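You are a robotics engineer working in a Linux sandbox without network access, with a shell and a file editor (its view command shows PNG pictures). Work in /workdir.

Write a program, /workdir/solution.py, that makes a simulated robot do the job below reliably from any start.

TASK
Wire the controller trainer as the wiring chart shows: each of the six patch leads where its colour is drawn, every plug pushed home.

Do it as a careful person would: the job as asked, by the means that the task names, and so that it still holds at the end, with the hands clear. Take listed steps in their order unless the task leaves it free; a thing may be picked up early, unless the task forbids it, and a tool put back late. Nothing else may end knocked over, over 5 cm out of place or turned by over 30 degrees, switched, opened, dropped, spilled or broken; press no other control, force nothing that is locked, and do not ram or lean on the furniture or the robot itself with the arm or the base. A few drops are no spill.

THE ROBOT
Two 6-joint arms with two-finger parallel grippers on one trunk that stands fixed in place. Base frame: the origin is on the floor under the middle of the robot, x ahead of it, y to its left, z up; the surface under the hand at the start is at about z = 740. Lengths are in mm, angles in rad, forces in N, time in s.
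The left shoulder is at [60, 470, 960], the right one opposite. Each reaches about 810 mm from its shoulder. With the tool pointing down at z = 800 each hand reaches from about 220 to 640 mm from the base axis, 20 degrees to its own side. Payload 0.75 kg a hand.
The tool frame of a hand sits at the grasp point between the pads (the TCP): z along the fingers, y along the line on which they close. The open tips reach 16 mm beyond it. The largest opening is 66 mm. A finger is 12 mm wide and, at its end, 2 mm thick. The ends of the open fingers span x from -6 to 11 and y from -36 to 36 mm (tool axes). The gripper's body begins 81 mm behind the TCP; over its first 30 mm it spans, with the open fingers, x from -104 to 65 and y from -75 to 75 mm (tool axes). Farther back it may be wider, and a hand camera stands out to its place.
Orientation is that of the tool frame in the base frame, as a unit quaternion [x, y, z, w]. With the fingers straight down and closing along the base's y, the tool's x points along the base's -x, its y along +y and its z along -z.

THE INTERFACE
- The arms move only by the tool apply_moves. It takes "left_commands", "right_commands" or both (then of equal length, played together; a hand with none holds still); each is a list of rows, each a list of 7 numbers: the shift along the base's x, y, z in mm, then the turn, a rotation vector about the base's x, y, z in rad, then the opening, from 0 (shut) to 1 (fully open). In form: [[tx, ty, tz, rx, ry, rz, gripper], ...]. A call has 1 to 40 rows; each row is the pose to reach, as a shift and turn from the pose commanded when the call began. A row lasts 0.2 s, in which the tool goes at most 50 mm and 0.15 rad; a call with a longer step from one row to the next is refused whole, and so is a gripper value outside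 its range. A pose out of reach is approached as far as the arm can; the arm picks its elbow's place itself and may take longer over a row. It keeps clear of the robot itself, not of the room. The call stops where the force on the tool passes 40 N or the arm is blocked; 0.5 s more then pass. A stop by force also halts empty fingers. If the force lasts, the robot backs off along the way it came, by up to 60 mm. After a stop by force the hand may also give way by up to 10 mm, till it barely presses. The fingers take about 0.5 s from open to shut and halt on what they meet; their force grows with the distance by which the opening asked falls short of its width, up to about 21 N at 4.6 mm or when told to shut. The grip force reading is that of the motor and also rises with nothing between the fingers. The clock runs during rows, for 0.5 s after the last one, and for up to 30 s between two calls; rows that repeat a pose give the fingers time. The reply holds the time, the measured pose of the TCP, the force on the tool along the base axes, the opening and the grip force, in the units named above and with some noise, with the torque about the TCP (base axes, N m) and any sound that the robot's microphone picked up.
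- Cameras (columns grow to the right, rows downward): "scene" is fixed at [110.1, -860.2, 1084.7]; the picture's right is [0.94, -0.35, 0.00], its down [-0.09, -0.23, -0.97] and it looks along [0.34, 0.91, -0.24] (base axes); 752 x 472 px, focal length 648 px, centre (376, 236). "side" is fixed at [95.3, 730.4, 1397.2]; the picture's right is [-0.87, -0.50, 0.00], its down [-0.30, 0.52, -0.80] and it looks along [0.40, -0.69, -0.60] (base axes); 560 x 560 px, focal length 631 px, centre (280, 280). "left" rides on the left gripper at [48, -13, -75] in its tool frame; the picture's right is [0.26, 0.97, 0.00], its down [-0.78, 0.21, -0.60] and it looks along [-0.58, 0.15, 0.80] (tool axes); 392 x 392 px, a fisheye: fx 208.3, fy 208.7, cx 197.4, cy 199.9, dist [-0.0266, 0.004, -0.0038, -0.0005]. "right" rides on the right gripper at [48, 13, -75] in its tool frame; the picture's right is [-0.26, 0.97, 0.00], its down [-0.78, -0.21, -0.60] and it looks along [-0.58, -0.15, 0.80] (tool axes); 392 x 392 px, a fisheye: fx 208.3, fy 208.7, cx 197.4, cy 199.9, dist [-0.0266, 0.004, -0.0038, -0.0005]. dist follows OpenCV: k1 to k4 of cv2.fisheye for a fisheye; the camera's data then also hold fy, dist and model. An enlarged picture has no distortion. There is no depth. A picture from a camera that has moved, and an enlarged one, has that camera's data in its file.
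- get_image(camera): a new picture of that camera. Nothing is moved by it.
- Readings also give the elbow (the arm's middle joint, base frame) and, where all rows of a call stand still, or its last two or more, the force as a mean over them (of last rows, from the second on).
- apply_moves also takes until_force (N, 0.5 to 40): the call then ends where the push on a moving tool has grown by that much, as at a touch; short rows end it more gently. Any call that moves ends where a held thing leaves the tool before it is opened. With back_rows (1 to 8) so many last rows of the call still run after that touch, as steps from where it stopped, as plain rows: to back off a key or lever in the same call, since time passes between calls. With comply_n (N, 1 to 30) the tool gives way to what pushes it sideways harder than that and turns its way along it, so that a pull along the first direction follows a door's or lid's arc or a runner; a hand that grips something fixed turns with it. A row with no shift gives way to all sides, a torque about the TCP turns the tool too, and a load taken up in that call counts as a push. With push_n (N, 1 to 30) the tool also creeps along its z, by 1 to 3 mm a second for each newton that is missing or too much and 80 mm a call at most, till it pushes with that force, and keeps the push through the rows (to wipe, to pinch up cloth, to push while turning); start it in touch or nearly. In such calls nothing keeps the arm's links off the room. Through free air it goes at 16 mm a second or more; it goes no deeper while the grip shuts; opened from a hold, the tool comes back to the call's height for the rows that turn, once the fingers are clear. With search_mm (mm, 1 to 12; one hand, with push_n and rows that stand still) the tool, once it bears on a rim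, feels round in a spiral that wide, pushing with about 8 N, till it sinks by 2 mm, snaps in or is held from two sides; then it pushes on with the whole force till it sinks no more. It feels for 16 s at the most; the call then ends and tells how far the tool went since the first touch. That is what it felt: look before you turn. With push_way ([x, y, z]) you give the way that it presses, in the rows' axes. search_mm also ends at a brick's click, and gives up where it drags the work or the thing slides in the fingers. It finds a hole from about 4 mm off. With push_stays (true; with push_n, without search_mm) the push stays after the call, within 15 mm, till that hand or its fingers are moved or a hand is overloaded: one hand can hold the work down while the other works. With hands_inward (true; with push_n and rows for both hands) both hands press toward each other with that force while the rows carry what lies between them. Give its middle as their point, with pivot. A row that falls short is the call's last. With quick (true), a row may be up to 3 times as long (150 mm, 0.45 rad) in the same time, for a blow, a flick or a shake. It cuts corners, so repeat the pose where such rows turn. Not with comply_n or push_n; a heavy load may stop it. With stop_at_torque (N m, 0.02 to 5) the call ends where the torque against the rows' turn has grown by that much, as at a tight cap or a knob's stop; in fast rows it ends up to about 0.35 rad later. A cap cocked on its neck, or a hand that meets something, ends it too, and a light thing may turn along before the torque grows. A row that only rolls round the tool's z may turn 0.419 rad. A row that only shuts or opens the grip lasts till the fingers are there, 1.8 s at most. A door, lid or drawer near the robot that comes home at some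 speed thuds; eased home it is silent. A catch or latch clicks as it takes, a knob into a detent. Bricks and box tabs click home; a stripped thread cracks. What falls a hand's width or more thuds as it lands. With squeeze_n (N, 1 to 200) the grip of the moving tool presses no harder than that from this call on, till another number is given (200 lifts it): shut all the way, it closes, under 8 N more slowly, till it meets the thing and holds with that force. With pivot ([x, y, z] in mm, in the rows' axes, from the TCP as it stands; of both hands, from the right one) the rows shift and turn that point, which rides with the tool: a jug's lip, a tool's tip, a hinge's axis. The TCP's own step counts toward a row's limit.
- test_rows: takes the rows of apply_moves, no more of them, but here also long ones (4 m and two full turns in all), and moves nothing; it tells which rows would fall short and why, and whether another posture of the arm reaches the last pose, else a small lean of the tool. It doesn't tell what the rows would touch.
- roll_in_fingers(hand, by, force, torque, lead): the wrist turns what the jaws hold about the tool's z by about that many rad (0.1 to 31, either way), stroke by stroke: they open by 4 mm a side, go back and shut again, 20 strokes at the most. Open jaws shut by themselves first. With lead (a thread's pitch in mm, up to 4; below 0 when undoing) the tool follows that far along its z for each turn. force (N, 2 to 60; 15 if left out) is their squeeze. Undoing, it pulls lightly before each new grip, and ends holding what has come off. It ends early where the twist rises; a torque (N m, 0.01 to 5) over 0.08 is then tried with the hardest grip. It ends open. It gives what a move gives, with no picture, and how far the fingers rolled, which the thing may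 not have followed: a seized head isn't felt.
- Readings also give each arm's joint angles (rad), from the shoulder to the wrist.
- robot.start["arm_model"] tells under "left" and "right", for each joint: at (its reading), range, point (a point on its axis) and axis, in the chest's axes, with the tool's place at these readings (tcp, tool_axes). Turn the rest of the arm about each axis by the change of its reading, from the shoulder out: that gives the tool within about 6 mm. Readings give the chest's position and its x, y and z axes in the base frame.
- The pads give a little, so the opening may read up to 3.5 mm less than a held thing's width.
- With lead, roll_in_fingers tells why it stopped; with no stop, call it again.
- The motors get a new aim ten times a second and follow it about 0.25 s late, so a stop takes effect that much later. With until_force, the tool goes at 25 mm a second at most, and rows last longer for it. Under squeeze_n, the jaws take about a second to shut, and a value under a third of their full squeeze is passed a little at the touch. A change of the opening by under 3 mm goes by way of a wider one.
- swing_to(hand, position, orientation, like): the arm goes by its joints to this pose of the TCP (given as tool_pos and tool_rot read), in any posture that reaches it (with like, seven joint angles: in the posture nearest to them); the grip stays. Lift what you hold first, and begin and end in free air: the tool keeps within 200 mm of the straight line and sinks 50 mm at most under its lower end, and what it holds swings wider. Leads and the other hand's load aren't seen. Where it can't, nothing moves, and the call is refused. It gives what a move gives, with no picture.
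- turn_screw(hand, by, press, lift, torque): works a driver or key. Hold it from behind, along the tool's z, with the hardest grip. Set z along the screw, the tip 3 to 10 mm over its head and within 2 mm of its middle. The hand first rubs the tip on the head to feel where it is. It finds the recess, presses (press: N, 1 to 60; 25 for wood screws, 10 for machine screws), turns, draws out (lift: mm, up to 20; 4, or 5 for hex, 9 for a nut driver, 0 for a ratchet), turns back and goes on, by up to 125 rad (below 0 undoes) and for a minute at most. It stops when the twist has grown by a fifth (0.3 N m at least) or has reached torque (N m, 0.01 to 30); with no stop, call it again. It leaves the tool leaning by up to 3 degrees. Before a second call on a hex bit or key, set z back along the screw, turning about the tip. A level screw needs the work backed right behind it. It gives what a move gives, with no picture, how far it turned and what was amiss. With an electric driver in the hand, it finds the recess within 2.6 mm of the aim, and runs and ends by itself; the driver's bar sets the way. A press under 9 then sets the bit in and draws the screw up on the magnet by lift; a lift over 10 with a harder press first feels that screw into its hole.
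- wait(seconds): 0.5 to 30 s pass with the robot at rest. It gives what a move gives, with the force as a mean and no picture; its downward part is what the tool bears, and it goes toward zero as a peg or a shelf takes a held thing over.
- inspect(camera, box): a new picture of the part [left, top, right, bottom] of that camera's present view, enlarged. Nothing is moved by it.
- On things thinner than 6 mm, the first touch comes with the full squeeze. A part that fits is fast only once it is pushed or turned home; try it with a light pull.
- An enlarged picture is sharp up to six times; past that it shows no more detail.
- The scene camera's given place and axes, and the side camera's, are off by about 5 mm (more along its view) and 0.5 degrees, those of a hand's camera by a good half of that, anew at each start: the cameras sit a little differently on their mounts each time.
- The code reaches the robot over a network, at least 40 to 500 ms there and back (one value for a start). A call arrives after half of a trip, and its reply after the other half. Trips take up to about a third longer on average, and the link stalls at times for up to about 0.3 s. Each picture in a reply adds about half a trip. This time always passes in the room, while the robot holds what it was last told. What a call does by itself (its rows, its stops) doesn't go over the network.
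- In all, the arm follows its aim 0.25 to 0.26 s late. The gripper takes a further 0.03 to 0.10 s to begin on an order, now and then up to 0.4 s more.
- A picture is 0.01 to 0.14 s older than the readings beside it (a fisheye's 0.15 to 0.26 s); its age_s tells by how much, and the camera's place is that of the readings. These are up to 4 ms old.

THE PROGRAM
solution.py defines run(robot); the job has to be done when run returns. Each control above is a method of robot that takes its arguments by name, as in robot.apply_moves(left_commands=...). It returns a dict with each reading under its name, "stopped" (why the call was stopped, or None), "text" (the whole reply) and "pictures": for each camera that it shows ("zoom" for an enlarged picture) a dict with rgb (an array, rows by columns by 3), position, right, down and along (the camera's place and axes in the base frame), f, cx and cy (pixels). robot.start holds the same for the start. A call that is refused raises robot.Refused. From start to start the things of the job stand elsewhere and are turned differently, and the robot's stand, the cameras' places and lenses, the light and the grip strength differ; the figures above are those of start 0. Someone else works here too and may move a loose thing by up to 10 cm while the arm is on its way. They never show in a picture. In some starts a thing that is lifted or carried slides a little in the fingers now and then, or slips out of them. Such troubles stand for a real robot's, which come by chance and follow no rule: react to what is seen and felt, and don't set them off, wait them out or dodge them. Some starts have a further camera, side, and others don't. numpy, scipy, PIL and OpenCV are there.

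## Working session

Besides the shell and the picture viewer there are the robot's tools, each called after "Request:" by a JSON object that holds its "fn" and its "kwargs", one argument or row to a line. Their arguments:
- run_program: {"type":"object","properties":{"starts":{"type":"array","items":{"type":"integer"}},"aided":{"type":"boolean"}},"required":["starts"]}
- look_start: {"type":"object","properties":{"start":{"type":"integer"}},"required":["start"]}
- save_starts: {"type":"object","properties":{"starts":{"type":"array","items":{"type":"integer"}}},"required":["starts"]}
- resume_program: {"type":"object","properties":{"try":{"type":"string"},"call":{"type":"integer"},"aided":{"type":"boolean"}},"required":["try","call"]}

Start 0 reads:
time_s: 0.0
left_tool_pos: [324.3, 142.7, 1063.2]
left_tool_rot: [0.001, 1.0, 0.004, -0.005]
left_ft_force: [-0.6, 0.3, -0.2]
left_wrist_torque: [0.03, 0.0, 0.0]
left_gripper_width: 65.9
left_finger_force: 0.0
left_joint angles: [0.89, 0.222, 0.0, 1.271, 0.002, 1.662, 0.888]
left_elbow: [137.9, 372.9, 1240.1]
right_tool_pos: [315.3, -161.0, 1054.5]
right_tool_rot: [-0.001, 1.0, -0.005, -0.003]
right_ft_force: [-0.2, -0.3, -0.5]
right_wrist_torque: [0.02, 0.0, 0.0]
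right_gripper_width: 65.9
right_finger_force: 0.1
right_joint angles: [0.88, 0.148, 0.0, 1.401, 0.0, 1.604, 0.878]
right_elbow: [126.2, -390.0, 1248.1]
chest position: [-0.1, 0.1, 960.0]
chest axes: [[1.0, 0.0, 0.0], [0.0, 1.0, 0.0], [0.0, 0.0, 1.0]]
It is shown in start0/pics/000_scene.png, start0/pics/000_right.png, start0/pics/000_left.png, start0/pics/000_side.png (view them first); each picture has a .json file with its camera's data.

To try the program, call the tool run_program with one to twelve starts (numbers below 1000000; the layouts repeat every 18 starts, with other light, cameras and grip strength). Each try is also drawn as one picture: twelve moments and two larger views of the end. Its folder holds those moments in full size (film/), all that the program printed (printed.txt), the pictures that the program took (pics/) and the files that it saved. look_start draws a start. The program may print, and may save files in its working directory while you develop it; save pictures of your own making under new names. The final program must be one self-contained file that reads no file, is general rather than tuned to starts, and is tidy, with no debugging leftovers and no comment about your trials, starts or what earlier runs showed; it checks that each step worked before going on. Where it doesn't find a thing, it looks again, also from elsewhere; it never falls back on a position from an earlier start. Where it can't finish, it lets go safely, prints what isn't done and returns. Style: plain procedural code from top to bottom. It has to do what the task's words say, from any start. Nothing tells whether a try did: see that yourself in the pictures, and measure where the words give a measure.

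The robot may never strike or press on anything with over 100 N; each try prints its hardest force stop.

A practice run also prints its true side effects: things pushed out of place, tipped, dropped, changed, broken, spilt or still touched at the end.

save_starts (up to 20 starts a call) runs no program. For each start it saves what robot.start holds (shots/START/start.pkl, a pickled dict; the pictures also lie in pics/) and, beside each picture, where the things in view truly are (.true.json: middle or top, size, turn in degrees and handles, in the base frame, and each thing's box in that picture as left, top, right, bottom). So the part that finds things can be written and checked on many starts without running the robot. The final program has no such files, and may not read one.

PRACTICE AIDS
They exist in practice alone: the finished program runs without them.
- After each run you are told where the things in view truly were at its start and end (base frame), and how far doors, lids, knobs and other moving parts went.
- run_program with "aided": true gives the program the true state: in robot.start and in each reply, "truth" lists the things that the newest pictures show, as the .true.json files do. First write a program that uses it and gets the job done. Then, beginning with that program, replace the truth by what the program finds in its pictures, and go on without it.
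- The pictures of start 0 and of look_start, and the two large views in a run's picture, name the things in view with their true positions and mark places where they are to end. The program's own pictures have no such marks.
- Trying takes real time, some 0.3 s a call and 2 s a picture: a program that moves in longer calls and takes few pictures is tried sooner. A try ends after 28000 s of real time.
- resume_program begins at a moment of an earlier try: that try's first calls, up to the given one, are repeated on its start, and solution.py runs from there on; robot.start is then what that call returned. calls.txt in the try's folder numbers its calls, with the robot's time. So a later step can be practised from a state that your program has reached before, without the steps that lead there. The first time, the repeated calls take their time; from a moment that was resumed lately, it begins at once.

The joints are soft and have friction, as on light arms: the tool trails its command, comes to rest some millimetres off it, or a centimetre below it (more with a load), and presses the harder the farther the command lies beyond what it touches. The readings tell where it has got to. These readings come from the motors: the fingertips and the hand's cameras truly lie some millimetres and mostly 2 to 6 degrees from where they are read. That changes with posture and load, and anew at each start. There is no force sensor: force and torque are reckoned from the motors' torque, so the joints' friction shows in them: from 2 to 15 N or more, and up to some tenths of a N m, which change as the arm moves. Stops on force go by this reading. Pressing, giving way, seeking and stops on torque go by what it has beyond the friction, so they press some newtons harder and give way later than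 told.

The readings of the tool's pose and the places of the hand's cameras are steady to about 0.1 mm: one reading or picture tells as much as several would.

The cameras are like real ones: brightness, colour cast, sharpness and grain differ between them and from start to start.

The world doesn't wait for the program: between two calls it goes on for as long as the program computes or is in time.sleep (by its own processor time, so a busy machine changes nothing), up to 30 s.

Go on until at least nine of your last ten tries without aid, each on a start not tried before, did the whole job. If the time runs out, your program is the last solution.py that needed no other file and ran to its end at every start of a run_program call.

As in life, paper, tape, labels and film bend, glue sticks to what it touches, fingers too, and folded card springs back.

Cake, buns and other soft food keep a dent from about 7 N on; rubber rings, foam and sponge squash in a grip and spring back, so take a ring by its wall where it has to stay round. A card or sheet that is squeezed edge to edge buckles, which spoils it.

```bash
cd /workdir; ls -laR . | head -50; for f in start0/pics/*.json; do echo $f; cat $f; echo; done; nproc; free -g; python3 -V; python3 -c "import cv2, scipy, numpy; print(cv2.__version__, scipy.__version__, numpy.__version__)"
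```

```text
.:
total 16
drwxr-xr-x  4 agent agent 4096 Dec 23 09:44 .
drwxr-xr-x 22 root  root  4096 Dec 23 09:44 ..
drwxr-xr-x  2 agent agent 4096 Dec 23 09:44 pics
drwxr-xr-x  3 agent agent 4096 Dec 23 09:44 start0

./pics:
total 8
drwxr-xr-x 2 agent agent 4096 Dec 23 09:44 .
drwxr-xr-x 4 agent agent 4096 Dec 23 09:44 ..

./start0:
total 12
drwxr-xr-x 3 agent agent 4096 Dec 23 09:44 .
drwxr-xr-x 4 agent agent 4096 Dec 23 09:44 ..
drwxr-xr-x 2 agent agent 4096 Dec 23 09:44 pics

./start0/pics:
total 1484
drwxr-xr-x 2 agent agent   4096 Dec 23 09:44 .
drwxr-xr-x 3 agent agent   4096 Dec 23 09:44 ..
-rw-r--r-- 1 agent agent    271 Jan  1  1970 000_left.json
-rw-r--r-- 1 agent agent 218774 Jan  1  1970 000_left.png
-rw-r--r-- 1 agent agent    275 Jan  1  1970 000_right.json
-rw-r--r-- 1 agent agent 258113 Jan  1  1970 000_right.png
-rw-r--r-- 1 agent agent    196 Jan  1  1970 000_scene.json
-rw-r--r-- 1 agent agent 497835 Jan  1  1970 000_scene.png
-rw-r--r-- 1 agent agent    195 Jan  1  1970 000_side.json
-rw-r--r-- 1 agent agent 510388 Jan  1  1970 000_side.png
start0/pics/000_left.json
{"position": [276.8, 129.1, 1137.4], "right": [-0.254, 0.9672, 0.0111], "down": [0.7813, 0.1983, 0.5918], "along": [0.5701, 0.1591, -0.806], "f": 208.3, "cx": 197.4, "cy": 199.9, "fy": 208.7, "dist": [-0.0266, 0.004, -0.0038, -0.0005], "model": "fisheye", "age_s": 0.186}
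start0/pics/000_right.json
{"position": [268.0, -148.2, 1129.6], "right": [0.2551, 0.9668, -0.0105], "down": [0.7797, -0.1993, 0.5935], "along": [0.5717, -0.1596, -0.8047], "f": 208.3, "cx": 197.4, "cy": 199.9, "fy": 208.7, "dist": [-0.0266, 0.004, -0.0038, -0.0005], "model": "fisheye", "age_s": 0.23}
start0/pics/000_scene.json
{"position": [110.1, -860.2, 1084.7], "right": [0.9361, -0.3517, 0.0], "down": [-0.0859, -0.2286, -0.9697], "along": [0.341, 0.9078, -0.2442], "f": 648.4, "cx": 376.0, "cy": 236.0, "age_s": 0.134}
start0/pics/000_side.json
{"position": [95.3, 730.4, 1397.2], "right": [-0.868, -0.4966, 0.0], "down": [-0.2975, 0.5201, -0.8006], "along": [0.3976, -0.6949, -0.5992], "f": 631.3, "cx": 280.0, "cy": 280.0, "age_s": 0.131}
2
               total        used        free      shared  buff/cache   available
Mem:               3           0           3           0           0           3
Swap:              0           0           0
Python 3.13.15
4.12.0 1.16.1 2.3.5
```

View /workdir/start0/pics/000_scene.png

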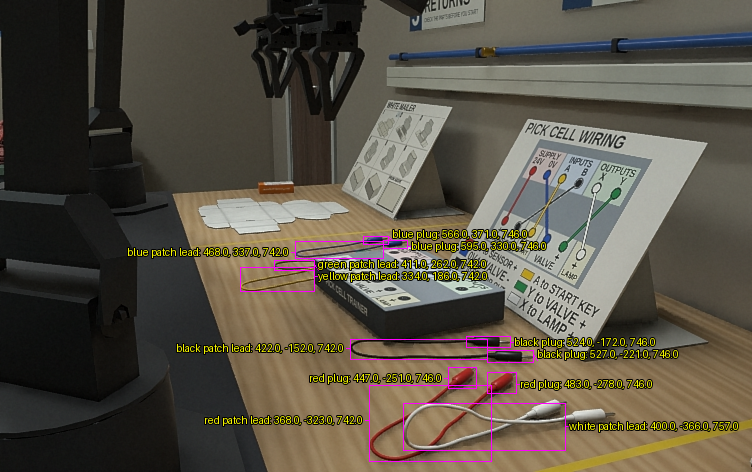

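View /workdir/start0/pics/000_right.png

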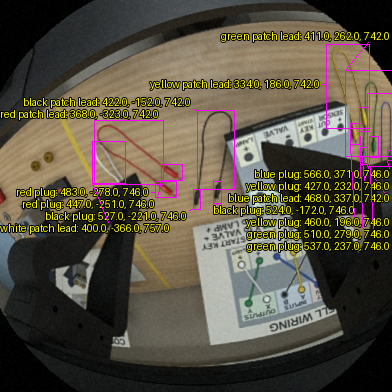

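View /workdir/start0/pics/000_left.png

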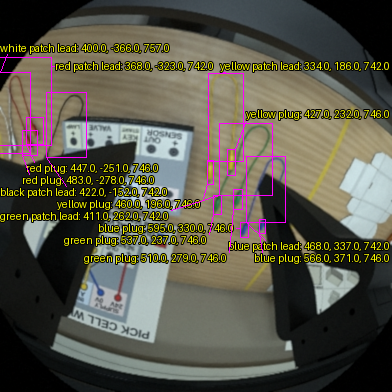

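View /workdir/start0/pics/000_side.png

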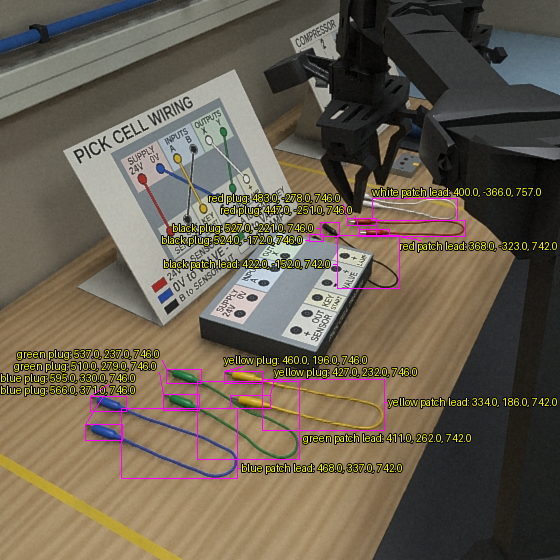

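Request:
{"fn": "save_starts", "kwargs": {
  "starts": [0,1,2,3,4,5,6,7,8,9,10,11,12,13,14,15,16,17]
}}

```text
shots/0: start.pkl, pics/000_scene.true.json, pics/000_right.true.json, pics/000_left.true.json, pics/000_side.true.json
shots/1: start.pkl, pics/000_scene.true.json, pics/000_right.true.json, pics/000_left.true.json, pics/000_side.true.json
shots/2: start.pkl, pics/000_scene.true.json, pics/000_right.true.json, pics/000_left.true.json, pics/000_side.true.json
shots/3: start.pkl, pics/000_scene.true.json, pics/000_right.true.json, pics/000_left.true.json, pics/000_side.true.json
shots/4: start.pkl, pics/000_scene.true.json, pics/000_right.true.json, pics/000_left.true.json, pics/000_side.true.json
shots/5: start.pkl, pics/000_scene.true.json, pics/000_right.true.json, pics/000_left.true.json, pics/000_side.true.json
shots/6: start.pkl, pics/000_scene.true.json, pics/000_right.true.json, pics/000_left.true.json, pics/000_side.true.json
shots/7: start.pkl, pics/000_scene.true.json, pics/000_right.true.json, pics/000_left.true.json, pics/000_side.true.json
shots/8: start.pkl, pics/000_scene.true.json, pics/000_right.true.json, pics/000_left.true.json, pics/000_side.true.json
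shots/9: start.pkl, pics/000_scene.true.json, pics/000_right.true.json, pics/000_left.true.json, pics/000_side.true.json
shots/10: start.pkl, pics/000_scene.true.json, pics/000_right.true.json, pics/000_left.true.json, pics/000_side.true.json
shots/11: start.pkl, pics/000_scene.true.json, pics/000_right.true.json, pics/000_left.true.json, pics/000_side.true.json
shots/12: start.pkl, pics/000_scene.true.json, pics/000_right.true.json, pics/000_left.true.json, pics/000_side.true.json
shots/13: start.pkl, pics/000_scene.true.json, pics/000_right.true.json, pics/000_left.true.json, pics/000_side.true.json
shots/14: start.pkl, pics/000_scene.true.json, pics/000_right.true.json, pics/000_left.true.json, pics/000_side.true.json
shots/15: start.pkl, pics/000_scene.true.json, pics/000_right.true.json, pics/000_left.true.json, pics/000_side.true.json
shots/16: start.pkl, pics/000_scene.true.json, pics/000_right.true.json, pics/000_left.true.json, pics/000_side.true.json
shots/17: start.pkl, pics/000_scene.true.json, pics/000_right.true.json, pics/000_left.true.json, pics/000_side.true.json
```

```bash
cd /workdir; ls shots/0 shots/0/pics; cat shots/0/pics/000_side.true.json; echo; python3 -c "
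import pickle,pprint
d=pickle.load(open('shots/0/start.pkl','rb'))
for k,v in d.items():
    if k=='pictures':
        for c,p in v.items(): print(c,{a:(b.shape if hasattr(b,'shape') and a=='rgb' else b) for a,b in p.items()})
    else: print(k, repr(v))
"
```

```text
shots/0:
pics
start.pkl

shots/0/pics:
000_left.json
000_left.png
000_left.true.json
000_right.json
000_right.png
000_right.true.json
000_scene.json
000_scene.png
000_scene.true.json
000_side.json
000_side.png
000_side.true.json
{"time_s": 0.0, "things": [{"name": "red patch lead", "centre": [368.0, -323.0, 742.0], "corners": [[301.0, -342.0, 742.0], [314.0, -371.0, 742.0], [459.0, -290.0, 746.0], [424.0, -265.0, 746.0]], "top_z": 746.0, "box": [376, 220, 465, 236]}, {"name": "red plug", "centre": [447.0, -251.0, 746.0], "size": [12.0, 12.0, 57.0], "yaw": -59.0, "tilt": 90, "foot_top_z": [740.0, 752.0], "box": [359, 229, 389, 236]}, {"name": "red plug", "centre": [483.0, -278.0, 746.0], "size": [12.0, 12.0, 57.0], "yaw": -62.0, "tilt": 90, "foot_top_z": [740.0, 752.0], "box": [347, 218, 376, 225]}, {"name": "blue patch lead", "centre": [468.0, 337.0, 742.0], "corners": [[392.0, 345.0, 742.0], [397.0, 316.0, 742.0], [568.0, 328.0, 746.0], [540.0, 368.0, 746.0]], "top_z": 746.0, "box": [121, 408, 237, 478]}, {"name": "blue plug", "centre": [566.0, 371.0, 746.0], "size": [12.0, 12.0, 57.0], "yaw": -84.0, "tilt": 90, "foot_top_z": [740.0, 752.0], "box": [85, 424, 122, 440]}, {"name": "blue plug", "centre": [595.0, 330.0, 746.0], "size": [12.0, 12.0, 57.0], "yaw": -84.0, "tilt": 90, "foot_top_z": [740.0, 752.0], "box": [90, 396, 126, 411]}, {"name": "black patch lead", "centre": [422.0, -152.0, 742.0], "corners": [[353.0, -137.0, 742.0], [503.0, -210.0, 746.0], [500.0, -160.0, 746.0], [364.0, -107.0, 742.0]], "top_z":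 746.0, "box": [337, 235, 399, 288]}, {"name": "black plug", "centre": [524.0, -172.0, 746.0], "size": [12.0, 12.0, 57.0], "yaw": -116.0, "tilt": 90, "foot_top_z": [740.0, 752.0], "box": [309, 234, 323, 241]}, {"name": "black plug", "centre": [527.0, -221.0, 746.0], "size": [12.0, 12.0, 57.0], "yaw": -116.0, "tilt": 90, "foot_top_z": [740.0, 752.0], "box": [320, 222, 339, 236]}, {"name": "yellow patch lead", "centre": [334.0, 186.0, 742.0], "corners": [[262.0, 186.0, 742.0], [270.0, 152.0, 742.0], [435.0, 190.0, 746.0], [401.0, 226.0, 746.0]], "top_z": 746.0, "box": [262, 379, 384, 430]}, {"name": "yellow plug", "centre": [427.0, 232.0, 746.0], "size": [12.0, 12.0, 57.0], "yaw": -76.0, "tilt": 90, "foot_top_z": [740.0, 752.0], "box": [230, 395, 270, 408]}, {"name": "yellow plug", "centre": [460.0, 196.0, 746.0], "size": [12.0, 12.0, 57.0], "yaw": -76.0, "tilt": 90, "foot_top_z": [740.0, 752.0], "box": [224, 371, 262, 383]}, {"name": "green patch lead", "centre": [411.0, 262.0, 742.0], "corners": [[341.0, 255.0, 742.0], [510.0, 236.0, 746.0], [484.0, 277.0, 746.0], [342.0, 287.0, 742.0]], "top_z": 746.0, "box": [197, 381, 299, 459]}, {"name": "green plug", "centre": [510.0, 279.0, 746.0], "size": [12.0, 12.0, 57.0], "yaw": -86.0, "tilt": 90, "foot_top_z": [740.0, 752.0], "box": [163, 394, 199, 410]}, {"name": "green plug", "centre": [537.0, 237.0, 746.0], "size": [12.0, 12.0, 57.0], "yaw": -86.0, "tilt": 90, "foot_top_z": [740.0, 752.0], "box": [166, 369, 201, 383]}, {"name": "white patch lead", "centre": [400.0, -366.0, 757.0], "corners": [[324.0, -369.0, 766.0], [324.0, -369.0, 766.0], [500.0, -370.0, 746.0], [500.0, -370.0, 746.0]], "top_z": 788.0, "box": [372, 198, 457, 220]}]}
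stopped None
text 'time_s: 0.0\nleft_tool_pos: [324.3, 142.7, 1063.2]\nleft_tool_rot: [0.001, 1.0, 0.004, -0.005]\nleft_ft_force: [-0.6, 0.3, -0.2]\nleft_wrist_torque: [0.03, 0.0, 0.0]\nleft_gripper_width: 65.9\nleft_finger_force: 0.0\nleft_joint angles: [0.89, 0.222, 0.0, 1.271, 0.002, 1.662, 0.888]\nleft_elbow: [137.9, 372.9, 1240.1]\nright_tool_pos: [315.3, -161.0, 1054.5]\nright_tool_rot: [-0.001, 1.0, -0.005, -0.003]\nright_ft_force: [-0.2, -0.3, -0.5]\nright_wrist_torque: [0.02, 0.0, 0.0]\nright_gripper_width: 65.9\nright_finger_force: 0.1\nright_joint angles: [0.88, 0.148, 0.0, 1.401, 0.0, 1.604, 0.878]\nright_elbow: [126.2, -390.0, 1248.1]\nchest position: [-0.1, 0.1, 960.0]\nchest axes: [[1.0, 0.0, 0.0], [0.0, 1.0, 0.0], [0.0, 0.0, 1.0]]'
time_s 0.0
left_tool_pos [324.3, 142.7, 1063.2]
left_tool_rot [0.001, 1.0, 0.004, -0.005]
left_ft_force [-0.6, 0.3, -0.2]
left_wrist_torque [0.03, 0.0, 0.0]
left_gripper_width 65.9
left_finger_force 0.0
left_joint angles [0.89, 0.222, 0.0, 1.271, 0.002, 1.662, 0.888]
left_elbow [137.9, 372.9, 1240.1]
right_tool_pos [315.3, -161.0, 1054.5]
right_tool_rot [-0.001, 1.0, -0.005, -0.003]
right_ft_force [-0.2, -0.3, -0.5]
right_wrist_torque [0.02, 0.0, 0.0]
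right_gripper_width 65.9
right_finger_force 0.1
right_joint angles [0.88, 0.148, 0.0, 1.401, 0.0, 1.604, 0.878]
right_elbow [126.2, -390.0, 1248.1]
chest position [-0.1, 0.1, 960.0]
chest axes [[1.0, 0.0, 0.0], [0.0, 1.0, 0.0], [0.0, 0.0, 1.0]]
scene {'position': array([ 110.1, -860.2, 1084.7]), 'right': array([ 0.9361, -0.3517,  0.    ]), 'down': array([-0.0859, -0.2286, -0.9697]), 'along': array([ 0.341 ,  0.9078, -0.2442]), 'f': 648.4, 'cx': 376.0, 'cy': 236.0, 'age_s': 0.134, 'rgb': (472, 752, 3)}
right {'position': array([ 268. , -148.2, 1129.6]), 'right': array([ 0.2551,  0.9668, -0.0105]), 'down': array([ 0.7797, -0.1993,  0.5935]), 'along': array([ 0.5717, -0.1596, -0.8047]), 'f': 208.3, 'cx': 197.4, 'cy': 199.9, 'fy': 208.7, 'dist': array([-0.0266,  0.004 , -0.0038, -0.0005]), 'model': 'fisheye', 'age_s': 0.23, 'rgb': (392, 392, 3)}
left {'position': array([ 276.8,  129.1, 1137.4]), 'right': array([-0.254 ,  0.9672,  0.0111]), 'down': array([0.7813, 0.1983, 0.5918]), 'along': array([ 0.5701,  0.1591, -0.806 ]), 'f': 208.3, 'cx': 197.4, 'cy': 199.9, 'fy': 208.7, 'dist': array([-0.0266,  0.004 , -0.0038, -0.0005]), 'model': 'fisheye', 'age_s': 0.186, 'rgb': (392, 392, 3)}
side {'position': array([  95.3,  730.4, 1397.2]), 'right': array([-0.868 , -0.4966,  0.    ]), 'down': array([-0.2975,  0.5201, -0.8006]), 'along': array([ 0.3976, -0.6949, -0.5992]), 'f': 631.3, 'cx': 280.0, 'cy': 280.0, 'age_s': 0.131, 'rgb': (560, 560, 3)}
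arm_model {'left': {'at': [0.89064, 0.22201, 0.0, 1.27043, 0.00175, 1.6619, 0.88872], 'range': [[-3.05433, 3.05433], [-1.81514, 1.22173], [0.0, 0.0], [0.03491, 3.10669], [-3.05433, 3.05433], [-1.8326, 2.19911], [-3.05433, 3.05433]], 'point': [[60.0, 470.0, -48.0], [60.0, 470.0, 0.0], [60.0, 470.0, 0.0], [138.1, 373.5, 279.5], [263.5, 218.4, 295.2], [326.2, 140.9, 303.0], [325.2, 141.8, 198.3]], 'axis': [[0.0, 0.0, -1.0], [0.7775, 0.6289, 0.0], [0.0, 0.0, 0.0], [0.7775, 0.6289, 0.0], [-0.6269, 0.7751, -0.0783], [0.7776, 0.6287, -0.0018], [0.0095, -0.0088, 0.9999]], 'slides': [False, False, False, False, False, False, False], 'tcp': [324.3, 142.7, 103.3], 'tool_axes': [[-1.0, 0.0013, 0.0087], [0.0014, 1.0, 0.0088], [-0.0087, 0.0088, -0.9999]]}, 'right': {'at': [0.88034, 0.14905, 0.0, 1.40115, -0.00035, 1.60378, 0.8779], 'range': [[-3.05433, 3.05433], [-1.81514, 1.22173], [0.0, 0.0], [0.03491, 3.10669], [-3.05433, 3.05433], [-1.8326, 2.19911], [-3.05433, 3.05433]], 'point': [[60.0, -470.0, -48.1], [60.0, -470.0, 0.0], [60.0, -470.0, 0.0], [125.9, -390.3, 287.8], [253.2, -236.1, 292.0], [316.9, -159.0, 294.0], [316.1, -160.1, 189.3]], 'axis': [[0.0, 0.0, 1.0], [-0.771, 0.6369, 0.0], [0.0, 0.0, 0.0], [-0.771, 0.6369, 0.0], [0.6367, 0.7708, 0.0206], [-0.771, 0.6369, -0.0004], [-0.0076, -0.0098, -0.9999]], 'slides': [False, False, False, False, False, False, False], 'tcp': [315.4, -161.0, 94.3], 'tool_axes': [[-1.0, -0.0016, 0.0068], [-0.0017, 1.0, -0.0098], [-0.0068, -0.0098, -0.9999]]}}
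```

```bash
cd /workdir; mkdir -p tmp; cat > tmp/mont.py <<'E'
import pickle,cv2,numpy as np
def load(s): return pickle.load(open(f'/workdir/shots/{s}/start.pkl','rb'))
for cam in ['scene','side','left','right']:
    ims=[]
    for s in range(18):
        d=load(s)
        if cam in d['pictures']:
            im=d['pictures'][cam]['rgb'][...,::-1].copy()
            cv2.putText(im,str(s),(5,25),0,0.9,(0,255,255),2)
            ims.append(im)
    n={'scene':6,'side':6,'left':9,'right':9}[cam]; c={'scene':2,'side':3,'left':3,'right':3}[cam]
    for k in range(0,len(ims),n):
        g=ims[k:k+n]
        while len(g)%c: g.append(np.zeros_like(g[0]))
        cv2.imwrite(f'/workdir/tmp/m_{cam}_{k//n}.png',np.vstack([np.hstack(g[i:i+c]) for i in range(0,len(g),c)]))
    print(cam,len(ims))
E
python3 tmp/mont.py; ls tmp
```

```text
scene 18
side 18
left 18
right 18
m_left_0.png
m_left_1.png
m_right_0.png
m_right_1.png
m_scene_0.png
m_scene_1.png
m_scene_2.png
m_side_0.png
m_side_1.png
m_side_2.png
mont.py
```

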